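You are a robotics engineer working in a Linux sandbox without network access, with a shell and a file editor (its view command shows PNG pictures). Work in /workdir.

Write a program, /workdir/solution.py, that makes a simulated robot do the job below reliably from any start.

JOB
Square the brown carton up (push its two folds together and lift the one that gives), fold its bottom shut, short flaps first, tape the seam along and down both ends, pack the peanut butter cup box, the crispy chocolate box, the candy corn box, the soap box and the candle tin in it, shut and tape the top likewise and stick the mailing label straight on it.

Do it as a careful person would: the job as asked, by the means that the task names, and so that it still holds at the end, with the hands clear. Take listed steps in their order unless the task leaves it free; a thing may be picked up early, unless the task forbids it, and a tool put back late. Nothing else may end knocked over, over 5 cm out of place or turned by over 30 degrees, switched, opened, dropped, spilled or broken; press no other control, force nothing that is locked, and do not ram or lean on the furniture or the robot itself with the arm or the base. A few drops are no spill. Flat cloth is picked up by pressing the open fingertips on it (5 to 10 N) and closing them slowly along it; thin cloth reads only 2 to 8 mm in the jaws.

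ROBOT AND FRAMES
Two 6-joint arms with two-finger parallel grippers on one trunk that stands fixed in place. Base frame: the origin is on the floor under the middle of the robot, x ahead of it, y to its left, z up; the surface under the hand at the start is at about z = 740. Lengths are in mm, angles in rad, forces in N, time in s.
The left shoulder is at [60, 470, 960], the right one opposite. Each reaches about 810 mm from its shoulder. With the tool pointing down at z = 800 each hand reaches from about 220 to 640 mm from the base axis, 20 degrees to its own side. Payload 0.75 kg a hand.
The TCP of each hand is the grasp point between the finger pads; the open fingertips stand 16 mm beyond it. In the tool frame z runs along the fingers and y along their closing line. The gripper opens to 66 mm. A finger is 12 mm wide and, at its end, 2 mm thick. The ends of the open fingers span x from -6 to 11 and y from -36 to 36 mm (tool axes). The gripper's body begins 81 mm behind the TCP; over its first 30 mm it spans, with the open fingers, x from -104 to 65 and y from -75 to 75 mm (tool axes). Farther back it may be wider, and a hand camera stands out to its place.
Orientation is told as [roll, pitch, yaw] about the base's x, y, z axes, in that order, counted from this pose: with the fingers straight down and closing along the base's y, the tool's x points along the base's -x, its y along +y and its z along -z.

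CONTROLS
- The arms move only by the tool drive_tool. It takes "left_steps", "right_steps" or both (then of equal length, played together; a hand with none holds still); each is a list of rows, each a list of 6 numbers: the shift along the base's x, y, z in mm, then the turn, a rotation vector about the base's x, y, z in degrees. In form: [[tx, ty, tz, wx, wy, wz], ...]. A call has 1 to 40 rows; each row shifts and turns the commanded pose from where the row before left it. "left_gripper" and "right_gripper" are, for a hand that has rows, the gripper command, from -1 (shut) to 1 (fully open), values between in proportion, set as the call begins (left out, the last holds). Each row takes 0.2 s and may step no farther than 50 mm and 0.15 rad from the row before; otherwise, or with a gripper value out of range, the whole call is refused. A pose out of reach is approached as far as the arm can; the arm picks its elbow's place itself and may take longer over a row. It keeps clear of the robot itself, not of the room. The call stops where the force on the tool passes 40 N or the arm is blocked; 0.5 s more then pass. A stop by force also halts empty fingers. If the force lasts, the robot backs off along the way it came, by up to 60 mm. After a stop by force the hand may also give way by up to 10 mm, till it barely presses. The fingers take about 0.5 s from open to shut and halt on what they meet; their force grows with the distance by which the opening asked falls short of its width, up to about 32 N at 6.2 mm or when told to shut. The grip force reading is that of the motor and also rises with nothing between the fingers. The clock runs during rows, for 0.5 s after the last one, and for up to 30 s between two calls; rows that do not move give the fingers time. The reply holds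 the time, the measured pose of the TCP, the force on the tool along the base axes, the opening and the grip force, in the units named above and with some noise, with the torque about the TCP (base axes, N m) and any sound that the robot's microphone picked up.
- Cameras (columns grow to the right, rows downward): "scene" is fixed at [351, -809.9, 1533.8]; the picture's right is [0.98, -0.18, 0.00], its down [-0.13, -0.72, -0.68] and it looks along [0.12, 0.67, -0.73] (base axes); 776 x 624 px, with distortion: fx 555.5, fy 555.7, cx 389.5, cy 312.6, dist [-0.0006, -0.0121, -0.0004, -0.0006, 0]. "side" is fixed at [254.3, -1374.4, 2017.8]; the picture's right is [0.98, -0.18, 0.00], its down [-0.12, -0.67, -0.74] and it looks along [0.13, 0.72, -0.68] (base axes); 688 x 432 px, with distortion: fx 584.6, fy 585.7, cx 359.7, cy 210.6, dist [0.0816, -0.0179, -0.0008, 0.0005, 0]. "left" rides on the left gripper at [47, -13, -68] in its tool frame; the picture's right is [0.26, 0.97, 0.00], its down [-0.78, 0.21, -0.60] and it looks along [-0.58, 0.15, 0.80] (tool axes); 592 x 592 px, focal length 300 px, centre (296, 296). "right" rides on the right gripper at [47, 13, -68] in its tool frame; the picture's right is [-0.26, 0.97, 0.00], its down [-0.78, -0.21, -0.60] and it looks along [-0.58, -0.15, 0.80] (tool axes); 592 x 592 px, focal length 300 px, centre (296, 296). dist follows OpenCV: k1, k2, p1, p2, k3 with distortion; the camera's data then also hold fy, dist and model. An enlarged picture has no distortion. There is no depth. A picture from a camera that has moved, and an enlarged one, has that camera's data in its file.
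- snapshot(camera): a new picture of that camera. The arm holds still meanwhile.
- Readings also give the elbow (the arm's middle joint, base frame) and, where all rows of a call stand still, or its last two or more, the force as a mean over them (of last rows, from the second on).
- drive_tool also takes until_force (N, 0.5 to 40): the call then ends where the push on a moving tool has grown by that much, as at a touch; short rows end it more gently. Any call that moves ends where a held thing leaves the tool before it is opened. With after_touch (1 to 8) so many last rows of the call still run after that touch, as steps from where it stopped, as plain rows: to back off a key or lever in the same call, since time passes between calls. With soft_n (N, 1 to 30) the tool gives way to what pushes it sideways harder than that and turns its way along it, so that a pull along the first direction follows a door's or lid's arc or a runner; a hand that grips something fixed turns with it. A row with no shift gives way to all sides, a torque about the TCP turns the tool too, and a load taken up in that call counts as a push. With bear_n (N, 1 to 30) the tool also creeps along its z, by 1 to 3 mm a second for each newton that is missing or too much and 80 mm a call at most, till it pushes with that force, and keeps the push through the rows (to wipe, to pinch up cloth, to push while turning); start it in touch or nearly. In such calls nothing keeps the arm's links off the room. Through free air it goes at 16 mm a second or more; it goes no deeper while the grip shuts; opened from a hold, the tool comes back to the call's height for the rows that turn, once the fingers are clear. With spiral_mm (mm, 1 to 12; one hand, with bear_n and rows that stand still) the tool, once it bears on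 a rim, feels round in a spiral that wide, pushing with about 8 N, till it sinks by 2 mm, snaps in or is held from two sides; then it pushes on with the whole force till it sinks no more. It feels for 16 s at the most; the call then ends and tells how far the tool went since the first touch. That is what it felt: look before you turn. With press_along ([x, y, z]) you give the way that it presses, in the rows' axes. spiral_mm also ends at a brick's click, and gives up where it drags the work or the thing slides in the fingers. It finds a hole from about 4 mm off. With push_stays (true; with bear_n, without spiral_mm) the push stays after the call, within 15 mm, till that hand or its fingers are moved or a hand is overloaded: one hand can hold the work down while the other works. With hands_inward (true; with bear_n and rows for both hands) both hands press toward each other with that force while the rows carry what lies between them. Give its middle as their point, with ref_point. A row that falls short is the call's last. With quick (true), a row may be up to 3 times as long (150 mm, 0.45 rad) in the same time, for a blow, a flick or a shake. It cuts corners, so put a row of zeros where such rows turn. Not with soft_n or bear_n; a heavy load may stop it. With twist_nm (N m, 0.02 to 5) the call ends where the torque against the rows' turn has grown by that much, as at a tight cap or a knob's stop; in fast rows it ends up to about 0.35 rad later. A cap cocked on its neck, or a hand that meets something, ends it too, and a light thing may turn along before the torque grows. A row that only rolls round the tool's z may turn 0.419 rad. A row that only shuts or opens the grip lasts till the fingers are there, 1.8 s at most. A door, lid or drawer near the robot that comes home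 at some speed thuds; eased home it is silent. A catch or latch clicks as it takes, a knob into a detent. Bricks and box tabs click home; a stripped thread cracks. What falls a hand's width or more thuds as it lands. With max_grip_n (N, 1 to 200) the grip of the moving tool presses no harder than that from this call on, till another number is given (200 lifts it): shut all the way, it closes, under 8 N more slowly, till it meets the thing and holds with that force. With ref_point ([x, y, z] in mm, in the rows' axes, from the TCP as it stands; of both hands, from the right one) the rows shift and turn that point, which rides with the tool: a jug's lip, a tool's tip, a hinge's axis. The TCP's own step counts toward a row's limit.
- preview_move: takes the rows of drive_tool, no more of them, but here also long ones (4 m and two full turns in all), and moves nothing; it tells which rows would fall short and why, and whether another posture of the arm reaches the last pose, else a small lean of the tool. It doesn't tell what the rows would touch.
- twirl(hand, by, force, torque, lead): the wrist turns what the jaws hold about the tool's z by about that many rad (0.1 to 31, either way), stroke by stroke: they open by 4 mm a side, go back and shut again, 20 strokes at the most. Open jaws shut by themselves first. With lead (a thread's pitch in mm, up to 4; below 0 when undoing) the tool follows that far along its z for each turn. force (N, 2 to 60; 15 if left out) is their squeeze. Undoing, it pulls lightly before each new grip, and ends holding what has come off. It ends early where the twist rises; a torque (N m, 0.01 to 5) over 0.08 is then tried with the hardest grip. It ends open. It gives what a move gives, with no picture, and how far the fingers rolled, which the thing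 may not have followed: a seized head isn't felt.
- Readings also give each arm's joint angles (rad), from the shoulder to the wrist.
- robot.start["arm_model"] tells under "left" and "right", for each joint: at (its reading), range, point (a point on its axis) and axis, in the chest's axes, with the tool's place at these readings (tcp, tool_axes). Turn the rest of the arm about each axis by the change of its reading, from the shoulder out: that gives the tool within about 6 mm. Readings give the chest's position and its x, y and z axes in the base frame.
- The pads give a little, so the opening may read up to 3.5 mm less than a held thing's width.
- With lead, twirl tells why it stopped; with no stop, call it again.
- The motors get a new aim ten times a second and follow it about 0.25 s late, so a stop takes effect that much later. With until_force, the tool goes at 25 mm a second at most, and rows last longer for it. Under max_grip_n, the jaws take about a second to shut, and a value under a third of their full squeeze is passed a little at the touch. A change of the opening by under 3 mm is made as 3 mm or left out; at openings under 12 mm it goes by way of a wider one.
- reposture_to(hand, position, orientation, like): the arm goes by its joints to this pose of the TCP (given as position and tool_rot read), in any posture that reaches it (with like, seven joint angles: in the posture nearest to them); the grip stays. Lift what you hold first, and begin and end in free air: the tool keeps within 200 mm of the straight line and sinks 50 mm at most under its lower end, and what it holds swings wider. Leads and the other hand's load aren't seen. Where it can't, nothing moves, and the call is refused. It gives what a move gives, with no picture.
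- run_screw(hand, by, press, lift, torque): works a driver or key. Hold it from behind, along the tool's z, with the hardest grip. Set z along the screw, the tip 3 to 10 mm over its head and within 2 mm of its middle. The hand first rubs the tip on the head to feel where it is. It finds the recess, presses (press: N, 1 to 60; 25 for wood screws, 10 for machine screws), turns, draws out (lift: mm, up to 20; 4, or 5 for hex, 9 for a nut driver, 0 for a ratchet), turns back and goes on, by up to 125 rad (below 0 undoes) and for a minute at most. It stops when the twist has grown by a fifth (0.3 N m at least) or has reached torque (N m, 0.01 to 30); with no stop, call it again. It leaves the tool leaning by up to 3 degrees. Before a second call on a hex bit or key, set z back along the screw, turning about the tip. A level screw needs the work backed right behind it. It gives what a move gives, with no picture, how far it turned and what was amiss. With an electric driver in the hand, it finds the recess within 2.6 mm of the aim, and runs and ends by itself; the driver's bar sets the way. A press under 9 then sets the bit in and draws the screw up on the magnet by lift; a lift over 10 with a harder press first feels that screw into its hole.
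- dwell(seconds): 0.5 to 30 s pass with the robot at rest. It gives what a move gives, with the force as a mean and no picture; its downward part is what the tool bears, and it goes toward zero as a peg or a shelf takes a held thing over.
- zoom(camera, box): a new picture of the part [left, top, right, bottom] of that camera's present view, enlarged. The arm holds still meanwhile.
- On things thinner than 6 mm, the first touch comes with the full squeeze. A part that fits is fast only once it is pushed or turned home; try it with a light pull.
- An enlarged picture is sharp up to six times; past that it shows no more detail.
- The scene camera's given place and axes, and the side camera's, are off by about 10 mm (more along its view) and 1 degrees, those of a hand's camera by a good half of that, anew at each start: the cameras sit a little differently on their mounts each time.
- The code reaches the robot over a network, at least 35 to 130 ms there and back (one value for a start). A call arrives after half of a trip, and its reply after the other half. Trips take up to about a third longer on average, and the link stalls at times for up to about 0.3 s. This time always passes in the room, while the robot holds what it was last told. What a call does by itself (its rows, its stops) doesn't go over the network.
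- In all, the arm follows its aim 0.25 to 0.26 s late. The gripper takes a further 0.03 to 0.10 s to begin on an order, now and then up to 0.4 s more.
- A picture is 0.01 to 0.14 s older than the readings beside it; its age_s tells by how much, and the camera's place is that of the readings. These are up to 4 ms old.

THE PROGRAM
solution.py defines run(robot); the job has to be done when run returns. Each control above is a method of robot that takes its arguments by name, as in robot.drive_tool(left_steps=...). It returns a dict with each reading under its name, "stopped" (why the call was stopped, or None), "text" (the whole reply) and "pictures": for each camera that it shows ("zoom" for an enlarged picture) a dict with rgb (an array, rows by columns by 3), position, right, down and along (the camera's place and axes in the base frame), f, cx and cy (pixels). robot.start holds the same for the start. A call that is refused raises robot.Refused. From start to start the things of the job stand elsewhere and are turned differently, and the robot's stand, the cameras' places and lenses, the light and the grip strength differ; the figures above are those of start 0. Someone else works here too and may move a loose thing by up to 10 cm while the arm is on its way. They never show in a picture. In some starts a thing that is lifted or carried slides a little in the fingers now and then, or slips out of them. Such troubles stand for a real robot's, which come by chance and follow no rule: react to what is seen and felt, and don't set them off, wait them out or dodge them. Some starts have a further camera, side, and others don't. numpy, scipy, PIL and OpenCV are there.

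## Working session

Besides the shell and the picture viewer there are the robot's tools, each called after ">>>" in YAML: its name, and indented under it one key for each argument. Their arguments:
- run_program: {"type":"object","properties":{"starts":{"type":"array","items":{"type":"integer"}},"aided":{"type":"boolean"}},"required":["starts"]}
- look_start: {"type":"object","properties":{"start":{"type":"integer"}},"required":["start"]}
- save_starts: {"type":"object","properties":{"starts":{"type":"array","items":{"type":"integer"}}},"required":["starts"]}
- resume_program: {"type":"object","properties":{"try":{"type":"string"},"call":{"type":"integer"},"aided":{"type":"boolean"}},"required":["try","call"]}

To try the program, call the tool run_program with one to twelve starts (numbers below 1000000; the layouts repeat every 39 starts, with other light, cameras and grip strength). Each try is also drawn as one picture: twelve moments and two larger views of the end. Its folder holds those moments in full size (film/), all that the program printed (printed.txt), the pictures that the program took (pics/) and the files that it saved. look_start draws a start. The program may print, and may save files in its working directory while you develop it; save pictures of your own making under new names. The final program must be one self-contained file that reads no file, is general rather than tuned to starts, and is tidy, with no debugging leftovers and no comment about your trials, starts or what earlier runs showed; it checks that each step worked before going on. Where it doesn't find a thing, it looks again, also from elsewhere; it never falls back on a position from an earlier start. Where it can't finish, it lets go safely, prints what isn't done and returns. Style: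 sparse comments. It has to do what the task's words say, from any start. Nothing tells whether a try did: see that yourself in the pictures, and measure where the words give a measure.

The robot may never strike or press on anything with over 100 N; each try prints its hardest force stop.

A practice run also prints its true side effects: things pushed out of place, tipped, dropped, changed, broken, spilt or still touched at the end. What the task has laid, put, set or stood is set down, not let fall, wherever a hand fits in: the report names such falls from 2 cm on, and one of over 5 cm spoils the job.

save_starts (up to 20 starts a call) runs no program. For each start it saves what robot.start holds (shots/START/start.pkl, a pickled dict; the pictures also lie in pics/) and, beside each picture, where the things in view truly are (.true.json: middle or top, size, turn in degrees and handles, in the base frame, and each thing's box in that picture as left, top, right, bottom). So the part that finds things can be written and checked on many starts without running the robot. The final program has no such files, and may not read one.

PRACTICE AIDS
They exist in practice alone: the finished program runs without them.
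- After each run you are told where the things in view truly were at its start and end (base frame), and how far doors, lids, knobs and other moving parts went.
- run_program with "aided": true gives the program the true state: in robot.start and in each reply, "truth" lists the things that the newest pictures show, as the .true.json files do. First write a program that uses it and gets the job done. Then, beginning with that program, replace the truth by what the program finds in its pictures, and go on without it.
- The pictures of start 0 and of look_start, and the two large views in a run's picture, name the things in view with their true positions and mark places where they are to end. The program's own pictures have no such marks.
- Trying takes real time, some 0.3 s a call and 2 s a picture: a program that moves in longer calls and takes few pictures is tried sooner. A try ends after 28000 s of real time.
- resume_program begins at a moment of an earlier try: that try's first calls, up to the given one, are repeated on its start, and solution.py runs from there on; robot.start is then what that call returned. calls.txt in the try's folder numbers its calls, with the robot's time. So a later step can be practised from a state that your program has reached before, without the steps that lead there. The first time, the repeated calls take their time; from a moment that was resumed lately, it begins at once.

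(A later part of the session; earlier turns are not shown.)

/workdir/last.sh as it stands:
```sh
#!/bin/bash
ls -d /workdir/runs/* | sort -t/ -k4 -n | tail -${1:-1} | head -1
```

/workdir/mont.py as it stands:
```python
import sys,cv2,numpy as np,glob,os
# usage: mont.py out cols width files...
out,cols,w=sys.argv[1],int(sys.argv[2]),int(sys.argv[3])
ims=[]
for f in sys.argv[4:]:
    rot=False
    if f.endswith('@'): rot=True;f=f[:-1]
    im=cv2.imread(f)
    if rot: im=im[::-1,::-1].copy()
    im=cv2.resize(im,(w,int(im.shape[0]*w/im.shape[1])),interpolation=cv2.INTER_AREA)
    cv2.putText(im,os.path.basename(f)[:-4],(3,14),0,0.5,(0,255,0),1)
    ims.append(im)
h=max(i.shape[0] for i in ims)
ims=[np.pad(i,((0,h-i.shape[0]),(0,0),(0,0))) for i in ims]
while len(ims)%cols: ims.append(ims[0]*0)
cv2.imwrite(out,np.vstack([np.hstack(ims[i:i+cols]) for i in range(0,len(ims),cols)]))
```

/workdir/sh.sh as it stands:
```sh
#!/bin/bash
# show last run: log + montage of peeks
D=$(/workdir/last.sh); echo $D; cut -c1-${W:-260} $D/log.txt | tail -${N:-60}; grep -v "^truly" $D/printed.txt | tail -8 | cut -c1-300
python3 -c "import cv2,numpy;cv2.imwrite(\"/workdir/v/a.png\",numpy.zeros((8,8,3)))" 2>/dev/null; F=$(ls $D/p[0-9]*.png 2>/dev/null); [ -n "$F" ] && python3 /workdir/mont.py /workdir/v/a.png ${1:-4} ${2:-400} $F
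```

```bash
cd /workdir; ./sh.sh
```

```text
/workdir/runs/011_start16
[19] resumed t=23.4 | l [376.6 327.9 979.9] e[ 0.9 -2.1 -4.2] F[ 4.8 -0.9  0.8] o66.0 | r [ 376.6 -326.5  987.7] e[0.8 3.3 3.7] F[3.1 1.2 0.7] o66.0
[20]  t=27.8 | l [434.6 208.  794.7] e[-4.1  2.1 -5.3] F[-3.2  0.8  1.3] o66.0 | r [ 436.5 -226.   832.7] e[-1.9 -0.1  2.7] F[-4.3 -3.2  0.5] o66.0
[21]  t=29.8 | l [434.1 205.5 755.2] e[-4.5  1.6 -4.9] F[-2.3  1.6  1.8] o66.0 | r [ 434.6 -227.7  763.5] e[-3.7 -1.7  3.5] F[0.7 0.4 1.9] o66.0
[25]  t=33.2 | l [438.3 203.7 760.4] e[-0.7 -0.3  0.4] F[ 3.  -0.7 -3.8] o66.0 | r [ 438.3 -227.1  757.6] e[-0.6 -1.  -2.4] F[ 1.3  0.6 -2.2] o66.0
[26]  t=34.8 | l [437.4 202.8 744.1] e[-1.6 -0.1  2.1] F[-1.6  1.3  2.3] o66.0 | r [ 438.3 -225.6  747.8] e[-0.7  0.3  2.8] F[1.4 0.8 1.5] o66.0
[27]  t=36.7 | l [439.1 204.6 743.7] e[0.1 1.7 1.6] F[-3.1  3.5  4.9] o66.0 | r [ 443.8 -212.1  746.8] e[ 4.7 -9.1  1.8] F[-4.8 -7.1  2.7] o66.0
      C [440.0, 82.0, 742.0] y-90.0 t0, back wall=178, black tape gun [458.0, -326.0, 775.0] y0.0 t0, left B=0, left T=0, left wall=2, mailing label [464.0, -469.0, 821.0] y-90.0 t0, right B=-0, right T=-0, right wall=2
[29] arc15 t=38.5 | l [441.  205.8 744.1] e[1.9 2.9 2. ] F[-3.2  4.9  4.4] o66.0 | r [ 443.8 -207.8  782.4] e[ 4.7 -9.4 -2.1] F[ 5.4 -2.5 -2.3] o66.0
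      C [443.0, 84.0, 752.0] y-90.0 t5, back wall=178, black tape gun [458.0, -326.0, 775.0] y0.0 t0, left B=0, left T=0, left wall=2, mailing label [464.0, -469.0, 821.0] y-90.0 t0, right B=-0, right T=-0, right wall=2
[31] arc45 t=41.4 | l [444.  212.2 743.2] e[4.9 9.2 1.2] F[-3.4  8.7  8.8] o66.0 | r [ 455.8 -189.7  849.2] e[ 16.4 -29.   -4.8] F[  4.5 -10.6   1.3] o66.0
      C [447.0, 92.0, 772.0] y-89.0 t15, back wall=178, black tape gun [458.0, -326.0, 775.0] y0.0 t0, left B=0, left T=0, left wall=2, mailing label [464.0, -469.0, 821.0] y-90.0 t0, right B=-0, right T=-0, right wall=2
[33] arc75 t=44.2 | l [446.  213.6 742.8] e[ 6.8 10.5  0.8] F[-0.9  4.5  2. ] o66.0 | r [447.  -99.1 895.8] e[ 7.8 -7.7 -1.8] F[-4.8 -4.8  1.4] o66.0
      C [453.0, 86.0, 742.0] y-88.0 t0, back B=0, back wall=111, left B=0, left T=0, left wall=69, mailing label [464.0, -469.0, 821.0] y-90.0 t0, right B=-0, right T=-0, right wall=69
[35] arc95 t=46.3 | l [446.  213.6 742.8] e[ 6.8 10.5  0.8] F[-1.1  6.8  1.1] o66.0 | r [446.3 -39.  908.2] e[ 7.1 -2.9  3.2] F[-5.3 -7.2  6.4] o66.0
      C [455.0, 84.0, 742.0] y-88.0 t0, back B=0, back wall=89, left B=0, left T=0, left wall=91, mailing label [464.0, -469.0, 821.0] y-90.0 t0, right B=-0, right T=-0, right wall=91
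[37] arc60 t=49.3 | l [442.4 208.2 742.8] e[3.3 5.1 0.8] F[-0.4  3.1  1.8] o66.0 | r [ 443.6 -133.9  878.1] e[ 4.5 -4.6 -1.8] F[ 5.6  0.8 -0.8] o66.0
      C [455.0, 81.0, 742.0] y-90.0 t0, back B=0, back wall=123, left B=0, left T=0, left wall=57, mailing label [464.0, -469.0, 821.0] y-90.0 t0, right B=0, right T=-0, right wall=57
[39] arc30 t=52.1 | l [441.8 205.5 743.3] e[2.7 2.5 1.3] F[-0.3  1.   1.2] o66.0 | r [ 441.  -188.1  822.2] e[ 2.  -4.3  0.7] F[-3.1 -1.4  0.7] o66.0
      C [454.0, 81.0, 742.0] y-89.0 t0, back wall=149, black tape gun [458.0, -326.0, 775.0] y0.0 t0, left B=0, left T=0, left wall=31, mailing label [464.0, -469.0, 821.0] y-90.0 t0, right B=0, right T=-0, right wall=31
```

View /workdir/v/a.png

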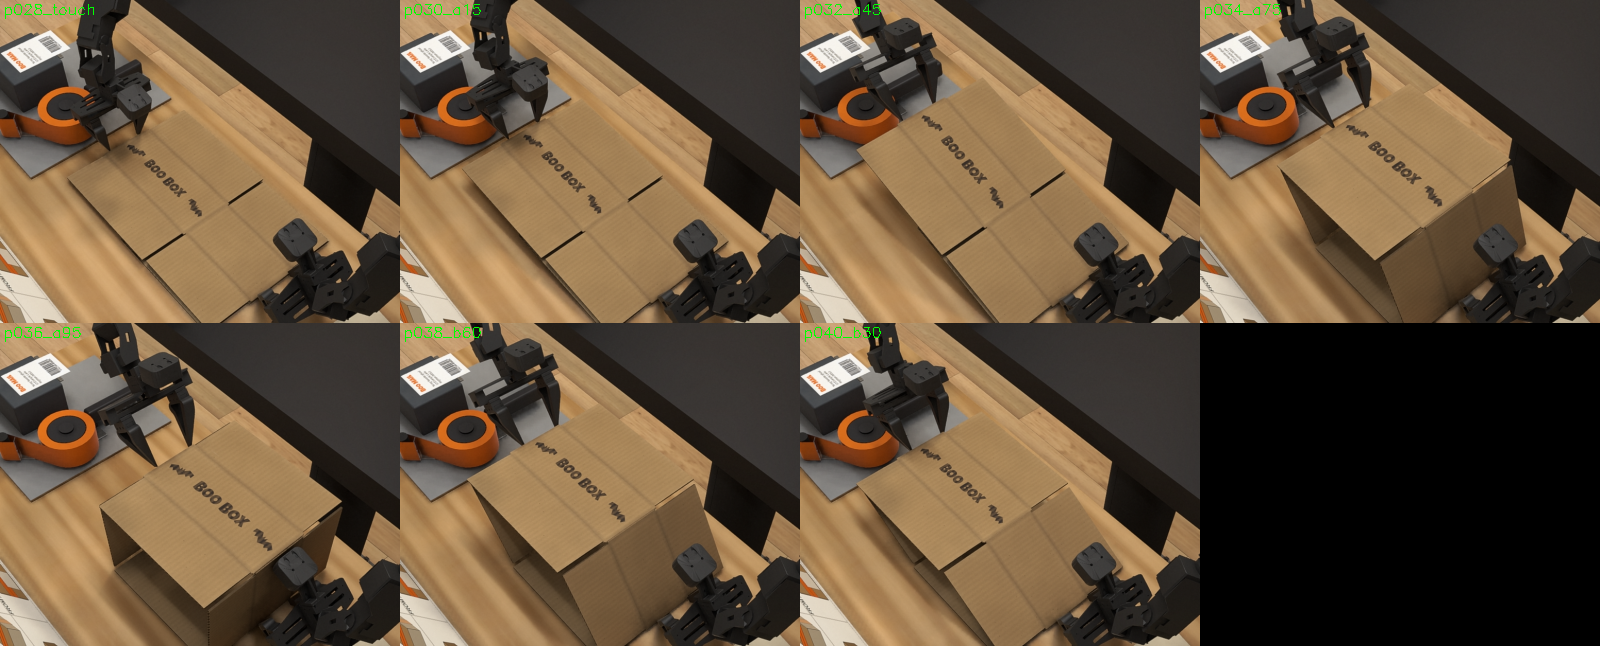

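```bash
cd /workdir; ls; cat solution.py; cat dev/bot.py
```

```text
dev
last.sh
mont.py
pics
runs
sh.sh
shots
solution.py
start0
v
import sys; sys.path.insert(0,'/workdir/dev')
from bot import *
def run(robot):
    b=Bot(robot,'007_start16',19)
    xc=439
    Rl=aim(vec(0,-np.sin(0.75),-np.cos(0.75)),y=X)
    RR=lambda t: aim(vec(0,np.sin(np.radians(t)),-np.cos(np.radians(t))),y=-X)
    b.go(left=tip(vec(xc,206,800),Rl),right=tip(vec(xc,-226,830),RR(12))); b.status()
    b.go(left=tip(vec(xc,204,760),Rl),right=tip(vec(xc,-226,760),RR(12)),speed=10); b.status()
    b.settle(*HANDS); b.status()
    b.go(left=tip(vec(xc,203,742),Rl),right=tip(vec(xc,-226,745),RR(12)),speed=4); b.status()
    b.go(right=tip(vec(xc,-203,745),RR(12)),speed=4); b.status()
    b.peek('touch')
    def arc(a0,a1):
        P=[]
        for a in np.linspace(a0,a1,int(abs(a1-a0)/3)+1)[1:]:
            t=np.radians(a); r=160; off=np.interp(a,[0,30,60],[0,4,7])
            p=vec(xc,-43-r*np.cos(t)-off*np.sin(t),745+r*np.sin(t)-off*np.cos(t))
            P.append(tip(p,RR(np.interp(a,[0,10,45],[12,12,40]))))
        b.follow(right=P); b.status(f'arc{a1}')
    arc(0,15); b.peek('a15')
    arc(15,45); b.peek('a45')
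    arc(45,75); b.peek('a75')
    arc(75,95); b.peek('a95')
    arc(95,60); b.peek('b60')
    arc(60,30); b.peek('b30')
import sys, time, pickle, os, hashlib
import numpy as np, cv2
from scipy.optimize import least_squares
from kin import *
np.set_printoptions(precision=1, suppress=True, linewidth=220)
HANDS = ('left', 'right')
SIDE = {'left': 1, 'right': -1}
LOG = open('log.txt', 'a')
def log(*a): print(*a, file=LOG, flush=True)
MOUNT_R = {h: Rot.from_matrix([[0.2561*s, -0.7757, -0.5768], [0.9666, 0.2055*s, 0.1528*s], [0, -0.5967, 0.8025]]).as_matrix() for h, s in SIDE.items()}
MOUNT_T = {h: vec(47.55, -12.6*s, -67.77) for h, s in SIDE.items()}

FRICTION = vec(3, 11, 7, 3, 3, 3) / 1000

class View:
    def __init__(s, pic):
        s.rgb = pic['rgb']; s.C = np.array(pic['position'], float)
        s.R = Rot.from_matrix(np.column_stack([pic['right'], pic['down'], pic['along']])).as_matrix()
        s.f = vec(pic['f'], pic.get('fy', pic['f'])); s.c = vec(pic['cx'], pic['cy']) - 0.5
    def project(s, P):
        c = (np.asarray(P) - s.C) @ s.R
        return c[..., :2] / np.maximum(c[..., 2:], 1e-3) * s.f + s.c
    def local(s, uv):
        d = (np.asarray(uv, float) - s.c) / s.f
        d = np.concatenate([d, np.ones(d.shape[:-1] + (1,))], -1)
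        return d / np.linalg.norm(d, axis=-1, keepdims=True)
    def on_plane(s, uv, z):
        d = s.local(uv) @ s.R.T
        return s.C + d * ((z - s.C[2]) / d[..., 2:])

def hand_camera(h, q, cal):
    p, R = fk(h, q + cal[:6])
    return p + R @ (MOUNT_T[h] + cal[6:9]), R @ rotv(cal[9:]) @ MOUNT_R[h]


TIP = vec(4, 0, 16)
def tip(p, R, at=TIP): return (np.asarray(p, float) - R @ at, R)

class Bot:
    def __init__(s, robot, run=None, call=0):
        s.robot = robot; s.r = robot.start; s.n = 0
        s.cal = {h: np.zeros(12) for h in HANDS}
        s.raw = {h: s.raw_pose(h) for h in HANDS}
        s.cmd = dict(s.raw); s.mem = {}
        if run:
            s.n, s.cal, s.raw, s.cmd, s.mem = pickle.load(open(f'/workdir/runs/{run}/st/{call}', 'rb'))
            s.status('resumed')
        os.makedirs('st', exist_ok=True)
    def save(s):
        if 'time' in s.r: pickle.dump((s.n, s.cal, s.raw, s.cmd, s.mem), open(f'st/{s.n}', 'wb'))
    def raw_pose(s, h): return np.array(s.r[h + '_position']), from_rpy(s.r[h + '_tool_rot'])
    def q(s, h): return np.delete(np.array(s.r[h + '_joint angles']), 2)
    def pose(s, h): return fk(h, s.q(h) + s.cal[h][:6])
    def force(s, h): return np.array(s.r[h + '_force'])
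    def resync(s, h):
        s.raw[h] = s.raw_pose(h); s.cmd[h] = s.pose(h); s.mem['lead' + h] = np.zeros(6); s.mem['bias' + h] = np.zeros(6)
    def settle(s, *hands, tol=2.0):
        for i in range(4):
            bad = [h for h in hands if np.linalg.norm(s.pose(h)[0] - s.cmd[h][0]) > tol]
            if not bad: break
            for h in bad:
                e = ik(h, *s.cmd[h], s.q(h)) - s.q(h) - s.cal[h][:6]
                s.mem['bias' + h] = s.mem.get('bias' + h, 0) + 0.7 * e
                s.mem['lead' + h] = np.clip(s.mem['lead' + h] + 1.5 * e, -FRICTION, FRICTION)
            s.send({h: [s.cmd[h]] for h in bad})
    def send(s, paths, **kw):
        args = {}; ends = {}
        for h, path in paths.items():
            rows = []; p0, Ra = s.raw[h]; qprev = q = ik(h, *s.cmd[h], s.q(h))
            for p, R in path:
                q = ik(h, p, R, q)
                if margin(q) < 0: raise RuntimeError(f'{h} cannot reach {p} {R[:,2]} {q}')
                lead = np.clip(s.mem.get('lead' + h, np.zeros(6)) + 3 * (q - qprev), -FRICTION, FRICTION)
                s.mem['lead' + h] = lead; qprev = q
                p, R = fk(h, q + lead + s.mem.get('bias' + h, 0) - s.cal[h][:6])
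                row = np.r_[(p - p0).round(1), np.degrees(logr(R @ Ra.T)).round(2)]
                rows.append(row.tolist()); p0, Ra = p0 + row[:3], rotv(np.radians(row[3:])) @ Ra
            args[h + '_steps'] = rows; ends[h] = (p0, Ra)
        s.r = s.robot.drive_tool(**args, **kw); s.n += 1
        for h, path in paths.items():
            s.cmd[h] = path[-1]; s.raw[h] = ends[h]
        if s.r['stopped']:
            log('STOP', s.n, s.r['stopped'])
            for h in paths: s.resync(h)
        for k in s.r:
            if 'sound' in k or 'hear' in k or 'micro' in k: log('SOUND', s.n, k, s.r[k])
        s.save()
        return s.r
    def follow(s, speed=28, turn=0.1, **tg):
        kw = {k: tg.pop(k) for k in list(tg) if k not in HANDS}
        paths = {h: [] for h in tg}; last = {h: s.cmd[h] for h in tg}
        for i in range(len(next(iter(tg.values())))):
            n = 1
            for h in tg:
                p, R = tg[h][i]
                n = max(n, np.linalg.norm(p - last[h][0]) / speed, np.linalg.norm(logr(R @ last[h][1].T)) / turn)
            n = int(np.ceil(n - 1e-6))
            for h in tg:
                p, R = tg[h][i]; p0, Ra = last[h]; w = logr(R @ Ra.T)
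                paths[h] += [(p0 + (p - p0) * t, rotv(w * t) @ Ra) for t in np.arange(1, n + 1) / n]; last[h] = (p, R)
        for i in range(0, len(paths[h]), 40):
            s.send({h: v[i:i + 40] for h, v in paths.items()}, **kw)
            if s.r['stopped']: break
        return s.r['stopped']
    def tip(s, h):
        p, R = s.pose(h); return p + R @ TIP
    def go(s, **tg): return s.follow(**{k: [v] if k in HANDS else v for k, v in tg.items()})
    def shift(s, h, d, **kw): return s.go(**{h: (s.cmd[h][0] + d, s.cmd[h][1])}, **kw)
    def grip(s, h, v, n=1, **kw): s.send({h: [s.cmd[h]] * n}, **{h + '_gripper': v}, **kw)
    def look(s, h):
        r = s.robot.snapshot(camera=h); s.n += 1
        s.truth = r.get('truth')
        v = View(r['pictures'][h]); R = v.R @ MOUNT_R[h].T
        v.hand, v.q = h, ik(h, v.C - R @ MOUNT_T[h], R, s.q(h))
        v.C, v.R = hand_camera(h, v.q, s.cal[h])
        return v
    def status(s, tag=''):
        t = f'[{s.n}] {tag} t={s.r["time"]}'
        for h in HANDS:
            p, R = s.pose(h)
            t += f' | {h[0]} {p + R @ TIP} e{p - s.cmd[h][0]} F{s.force(h)} o{s.r[h + "_opening"]}'
        log(t)
    def peek(s, tag='', cam='scene', at=(430, 0, 830), r=330, show=True):
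        v = View(s.mem['cams'][cam]); c = v.project(vec(*at)); k = r * v.f[0] / np.linalg.norm(vec(*at) - v.C)
        H, W = s.mem['cams'][cam]['shape'][:2]
        box = [int(max(0, c[0] - k)), int(max(0, c[1] - k * .8)), int(min(W, c[0] + k)), int(min(H, c[1] + k * .8))]
        r = s.robot.zoom(camera=cam, box=box); s.n += 1
        s.mem['k'] = s.mem.get('k', 0) + 1
        cv2.imwrite(f'p{s.n:03d}_{tag}.png', r['pictures']['zoom']['rgb'][:, :, ::-1])
        s.truth = r.get('truth')
        if show and s.truth: s.show()
    def show(s):
        o = []
        for t in s.truth:
            n = t['name'].replace('brown carton', 'C').replace(' flap', '').replace('bottom', 'B').replace('top', 'T')
            if 'now' in t: o.append(f"{n[2:]}={t['now']:.0f}")
            elif n in ('C', 'black tape gun', 'mailing label'): o.append(f"{n} {t['centre']} y{t['yaw']} t{t['tilt']}")
        log('     ', ', '.join(sorted(o)))
    def thing(s, name): return next((t for t in s.truth if t['name'] == name), None)

def calibrate(b):
    b.mem['cams'] = {c: {**{k: v for k, v in p.items() if k != 'rgb'}, 'rgb': None, 'shape': p['rgb'].shape} for c, p in b.robot.start['pictures'].items()}
    views = []
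    stations = [((400, 330, 1010), (0, 0, 0)), ((420, 400, 960), (-28, 12, -35)), ((430, 190, 970), (-25, -18, -10)),
                ((350, 260, 1050), (18, -10, -55)), ((470, 250, 950), (10, 15, 25)), ((400, 150, 1030), (-35, -5, -60))]
    for p, w in stations:
        b.go(**{h: (vec(*p) * (1, SIDE[h], 1), Rz(np.radians(w[2] * SIDE[h])) @ rotv(np.radians((w[0] * SIDE[h], w[1], 0))) @ R0) for h in HANDS}, speed=32, turn=0.12)
        views += [b.look(h) for h in HANDS]
    pickle.dump(views, open('calviews.pkl', 'wb'))
    b.cal = solve_calibration(views)
    for h in HANDS: b.cmd[h] = fk(h, ik(h, *b.raw[h], b.q(h)) + b.cal[h][:6])
    for v in views: v.C, v.R = hand_camera(v.hand, v.q, b.cal[v.hand])
    return views

def solve_calibration(views):
    sift = cv2.SIFT_create(1200, contrastThreshold=0.02); feats = []
    for v in views:
        bright = np.median([u.rgb.max(2) for u in views if u.hand == v.hand], axis=0)
        mask = cv2.erode((bright > 0.5 * np.percentile(bright, 75)).astype(np.uint8), np.ones((11, 11)))
        k, d = sift.detectAndCompute(cv2.cvtColor(v.rgb, cv2.COLOR_RGB2GRAY), mask)
        feats.append((v.local([x.pt for x in k]), d))
    rows = []
    for i, (ra, da) in enumerate(feats):
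        for j, (rb, db) in enumerate(feats[:i]):
            good = [m for m, n in cv2.BFMatcher().knnMatch(da, db, k=2) if m.distance < 0.7 * n.distance]
            rows += [np.r_[i, j, ra[m.queryIdx], rb[m.trainIdx]] for m in good]
    rows = np.array(rows)
    spread = np.tile(np.r_[np.radians([1.5, 0.5, 0.5, 3, 1.5, 1.5]), 3, 3, 3, np.radians([0.4] * 3)], 2)
    def unpack(x): return dict(zip(HANDS, (x * spread).reshape(2, 12)))
    def misfit(x):
        cal = unpack(x); cams = [hand_camera(v.hand, v.q, cal[v.hand]) for v in views]
        C, R = np.array([c[0] for c in cams]), np.array([c[1] for c in cams])
        i, j = rows[:, 0].astype(int), rows[:, 1].astype(int)
        a, c = np.einsum('nij,nj->ni', R[i], rows[:, 2:5]), np.einsum('nij,nj->ni', R[j], rows[:, 5:])
        na, nc = np.cross(C[j] - C[i], a), np.cross(C[j] - C[i], c)
        return 300 * (na * c).sum(1) / np.sqrt((na ** 2 + nc ** 2).sum(1))
    x = np.zeros(24)
    for scale in (12, 6, 3, 1.5, 0.7, 0.4, 0.4):
        w = 1 / (1 + (misfit(x) / scale) ** 2) / scale / 2
        x = least_squares(lambda x: np.r_[misfit(x) * w, x], x, max_nfev=6).x
    e = np.abs(misfit(x)); log('calib', len(e), (e < 1).sum(), np.median(e[e < 1]).round(2))
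    for h, c in unpack(x).items(): log(h, np.degrees(c[:6]).round(2), c[6:9], np.degrees(c[9:]).round(2))
    return unpack(x)
```

```bash
cd /workdir; cat dev/kin.py; cat dev/off.py dev/lay.py; cat sh.sh last.sh mont.py; ls runs
```

```text
import numpy as np
from scipy.spatial.transform import Rotation as Rot

R0 = np.diag([-1.0, 1.0, -1.0])
X, Y, Z = np.eye(3)
SHOULDER = {'left': np.array([60.0, 470.0, 960.0]), 'right': np.array([60.0, -470.0, 960.0])}
LO = np.array([-3.054, -1.815, 0.035, -3.054, -1.833, -3.054])
HI = np.array([3.054, 1.222, 3.107, 3.054, 2.199, 3.054])

def vec(*a): return np.array(a, float)
def unit(v): return np.asarray(v, float) / np.linalg.norm(v)
def rot(axis, deg): return Rot.from_rotvec(unit(axis) * np.radians(deg)).as_matrix()
def rotv(v): return Rot.from_rotvec(v).as_matrix()
def logr(R): return Rot.from_matrix(R).as_rotvec()
def from_rpy(rpy): return Rot.from_euler('xyz', rpy).as_matrix() @ R0
def to_rpy(R): return Rot.from_matrix(R @ R0.T).as_euler('xyz')
def aim(z, y=None, x=None):
    z = unit(z)
    if y is not None:
        y = unit(np.asarray(y, float) - z * np.dot(y, z)); x = np.cross(y, z)
    else:
        x = unit(np.asarray(x, float) - z * np.dot(x, z)); y = np.cross(z, x)
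    return np.column_stack([x, y, z])
def Rz(a): c, s = np.cos(a), np.sin(a); return np.array([[c, -s, 0], [s, c, 0], [0, 0, 1.]])
def Ry(a): c, s = np.cos(a), np.sin(a); return np.array([[c, 0, s], [0, 1., 0], [-s, 0, c]])
def Rx(a): c, s = np.cos(a), np.sin(a); return np.array([[1., 0, 0], [0, c, -s], [0, s, c]])
SIGN = {'right': np.array([1, 1, 1, 1, 1, 1.]), 'left': np.array([-1, 1, 1, -1, 1, -1.])}
def chain(hand, q):
    q = np.asarray(q, float) * SIGN[hand]
    s = SHOULDER[hand]
    A = Rz(q[0]); B = A @ Ry(q[1]); e = s + B @ vec(60, 0, 300)
    C = B @ Ry(q[2]); w = e + C @ vec(0, 0, 300)
    D = C @ Rz(q[3]); E = D @ Ry(q[4]); F = E @ Rz(q[5])
    axes = np.array([Z, A[:, 1], A[:, 1], C[:, 2], D[:, 1], E[:, 2]]) * SIGN[hand][:, None]
    return w + 200 * F[:, 2], F, np.array([s, s, e, w, w, w]), axes
def fk(hand, q): return chain(hand, q)[:2]
def ik(hand, p, R, near=None):
    w = np.asarray(p) - 200 * R[:, 2] - SHOULDER[hand]
    q1 = np.arctan2(w[1], w[0]); r = np.hypot(w[0], w[1]); d = np.hypot(r, w[2])
    L1, L2, off = np.hypot(60, 300), 300., np.arctan2(60, 300)
    if d > L1 + L2 - 0.5 or d < 60: return None
    a = np.arccos((L1**2 + d*d - L2**2) / (2*L1*d)); b = np.arccos((L2**2 + d*d - L1**2) / (2*L2*d))
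    t = np.arctan2(r, w[2]); q2 = t - a - off; q3 = t + b - q2
    M = (Rz(q1) @ Ry(q2 + q3)).T @ R
    out = []
    for sg in (1, -1):
        q5 = sg * np.arccos(np.clip(M[2, 2], -1, 1))
        q = vec(q1, q2, q3, np.arctan2(sg*M[1, 2], sg*M[0, 2]), q5, np.arctan2(sg*M[2, 1], -sg*M[2, 0])) * SIGN[hand]
        out.append(q)
    if near is None: return out[0]
    for q in out:
        for j in (3, 5): q[j] += 2*np.pi*np.round((near[j]-q[j])/2/np.pi)
    return min(out, key=lambda q: np.abs(q - near).sum())
def margin(q): return -1 if q is None else float(min((q - LO).min(), (HI - q).min()))
import sys,os; sys.path.insert(0,'/workdir/dev'); os.makedirs('/tmp/o',exist_ok=True); os.chdir('/tmp/o')
from bot import *
import glob,json
def loadcal(D):
    views=pickle.load(open(D+'/calviews.pkl','rb'));cal=solve_calibration(views)
    for v in views: v.C,v.R=hand_camera(v.hand,v.q,cal[v.hand])
    return views,cal
def ortho(v,z,x0,x1,y0,y1,k=1.0,grid=50):
    xs=np.arange(x0,x1,1/k);ys=np.arange(y1,y0,-1/k);Xg,Yg=np.meshgrid(xs,ys)
    uv=v.project(np.dstack([Xg,Yg,np.full_like(Xg,z)])).astype(np.float32)
    im=cv2.remap(v.rgb[:,:,::-1].copy(),uv[...,0],uv[...,1],cv2.INTER_CUBIC)
    if grid:
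      for x in range(int(np.ceil(x0/grid))*grid,int(x1),grid):
        for y in range(int(np.ceil(y0/grid))*grid,int(y1),grid): cv2.circle(im,(int((x-x0)*k),int((y1-y)*k)),1,(0,255,0),-1)
        cv2.putText(im,str(x),(int((x-x0)*k)-10,10),0,0.35,(0,255,0),1)
      for y in range(int(np.ceil(y0/grid))*grid,int(y1),grid): cv2.putText(im,str(y),(0,int((y1-y)*k)+4),0,0.35,(0,255,0),1)
    return im
import sys; sys.path.insert(0,'/workdir/dev')
import json,numpy as np,cv2
from kin import *
def things(s):
    th={}
    for c in ['scene','left','right','side']:
        try: d=json.load(open(f'/workdir/shots/{s}/pics/000_{c}.true.json'))
        except: continue
        for t in d['things']: th[t['name']]=t
    return th
def rect(c,w,h,yaw):
    R=Rz(np.radians(yaw))[:2,:2]; return np.array([c[:2]+R@vec(a*w/2,b*h/2) for a,b in((1,1),(-1,1),(-1,-1),(1,-1))])
def layout(s):
    th=things(s);L={}
    c=th['brown carton'];L['yaw']=c['yaw']+90;R=Rz(np.radians(L['yaw']));L['c']=vec(*c['centre'])+R@vec(0,-85,0)
    l=th['mailing label'];L['tyaw']=l['yaw']+90;Rt=Rz(np.radians(L['tyaw']));L['label']=vec(*l['centre'])
    L['roller']=L['label']+Rt@vec(135,93,-46)
    L['treats']=[th[n] for n in('peanut butter cup box','crispy chocolate box','candy corn box','soap box','candle tin')]
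    t=th['candle tin'];L['byaw']=t['yaw'];L['board']=vec(*t['centre'])+Rz(np.radians(t['yaw']))@vec(-9.5,128,0)
    return L
if __name__=='__main__':
    ims=[]
    for s in range(39):
        L=layout(s);im=np.full((150,270,3),255,np.uint8);P=lambda p:np.array([(680-np.asarray(p)[...,1])/5,(860-np.asarray(p)[...,0])/5]).T.astype(np.int32)
        Rt=Rz(np.radians(L['tyaw']))
        cv2.fillPoly(im,[P(rect(L['label']+Rt@vec(-5,74,0),330,280,L['tyaw']))],(200,200,200))
        cv2.fillPoly(im,[P(rect(L['board'],200,320,L['byaw']))],(200,230,230))
        cv2.polylines(im,[P(rect(L['c'],274,410,L['yaw']))],1,(0,80,160))
        cv2.polylines(im,[P(rect(L['c'],101,410,L['yaw']))],1,(0,80,160))
        roll=L['roller']+Rt@vec(-109,58,0)
        cv2.circle(im,tuple(P(roll)),11,(0,128,255),-1);cv2.line(im,tuple(P(L['roller']+Rt@vec(-167,33,0))),tuple(P(L['roller']+Rt@vec(-294,33,0))),0,4)
        cv2.fillPoly(im,[P(rect(L['label']+Rt@vec(26,0,0),118,120,L['tyaw']))],(90,90,90))
        for t in L['treats']: cv2.fillPoly(im,[P(rect(vec(*t['centre']),*t['size'][:2],t['yaw']))],(0,160,0))
        for y in(470,-470): cv2.circle(im,tuple(P(vec(60,y))),118,(255,150,150),1)
        cv2.putText(im,str(s),(2,12),0,0.45,(0,0,255));ims.append(im)
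        R=Rz(np.radians(L['yaw']));fr=L['c']+R@vec(0,-205,0);fl=L['c']+R@vec(0,205,0)
        dt=min(-cv2.pointPolygonTest(rect(vec(*t['centre']),*t['size'][:2],t['yaw']).astype(np.float32),tuple(fl[:2]),True) for t in L['treats'])
        db=-cv2.pointPolygonTest(rect(L['board'],200,320,L['byaw']).astype(np.float32),tuple(fl[:2]),True)
        dk=-cv2.pointPolygonTest(rect(L['label']+Rt@vec(-5,74,0),330,280,L['tyaw']).astype(np.float32),tuple(fr[:2]),True)
        print(s,'roll %.0f tb %.0f treat %.0f brd %.0f;'%(np.linalg.norm((fr-roll)[:2])-54,dk,dt,db),end=' ')
    ims+=[ims[0]*0]*3
    cv2.imwrite('/workdir/v/a.png',np.vstack([np.hstack(ims[i:i+7]) for i in range(0,42,7)]))
#!/bin/bash
# show last run: log + montage of peeks
D=$(/workdir/last.sh); echo $D; cut -c1-${W:-260} $D/log.txt | tail -${N:-60}; grep -v "^truly" $D/printed.txt | tail -8 | cut -c1-300
python3 -c "import cv2,numpy;cv2.imwrite(\"/workdir/v/a.png\",numpy.zeros((8,8,3)))" 2>/dev/null; F=$(ls $D/p[0-9]*.png 2>/dev/null); [ -n "$F" ] && python3 /workdir/mont.py /workdir/v/a.png ${1:-4} ${2:-400} $F
#!/bin/bash
ls -d /workdir/runs/* | sort -t/ -k4 -n | tail -${1:-1} | head -1
import sys,cv2,numpy as np,glob,os
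# usage: mont.py out cols width files...
out,cols,w=sys.argv[1],int(sys.argv[2]),int(sys.argv[3])
ims=[]
for f in sys.argv[4:]:
    rot=False
    if f.endswith('@'): rot=True;f=f[:-1]
    im=cv2.imread(f)
    if rot: im=im[::-1,::-1].copy()
    im=cv2.resize(im,(w,int(im.shape[0]*w/im.shape[1])),interpolation=cv2.INTER_AREA)
    cv2.putText(im,os.path.basename(f)[:-4],(3,14),0,0.5,(0,255,0),1)
    ims.append(im)
h=max(i.shape[0] for i in ims)
ims=[np.pad(i,((0,h-i.shape[0]),(0,0),(0,0))) for i in ims]
while len(ims)%cols: ims.append(ims[0]*0)
cv2.imwrite(out,np.vstack([np.hstack(ims[i:i+cols]) for i in range(0,len(ims),cols)]))
003_start0
004_start0
005_start24
006_start24
007_start16
007_start24
008_start16
009_start16
010_start16
011_start16
```

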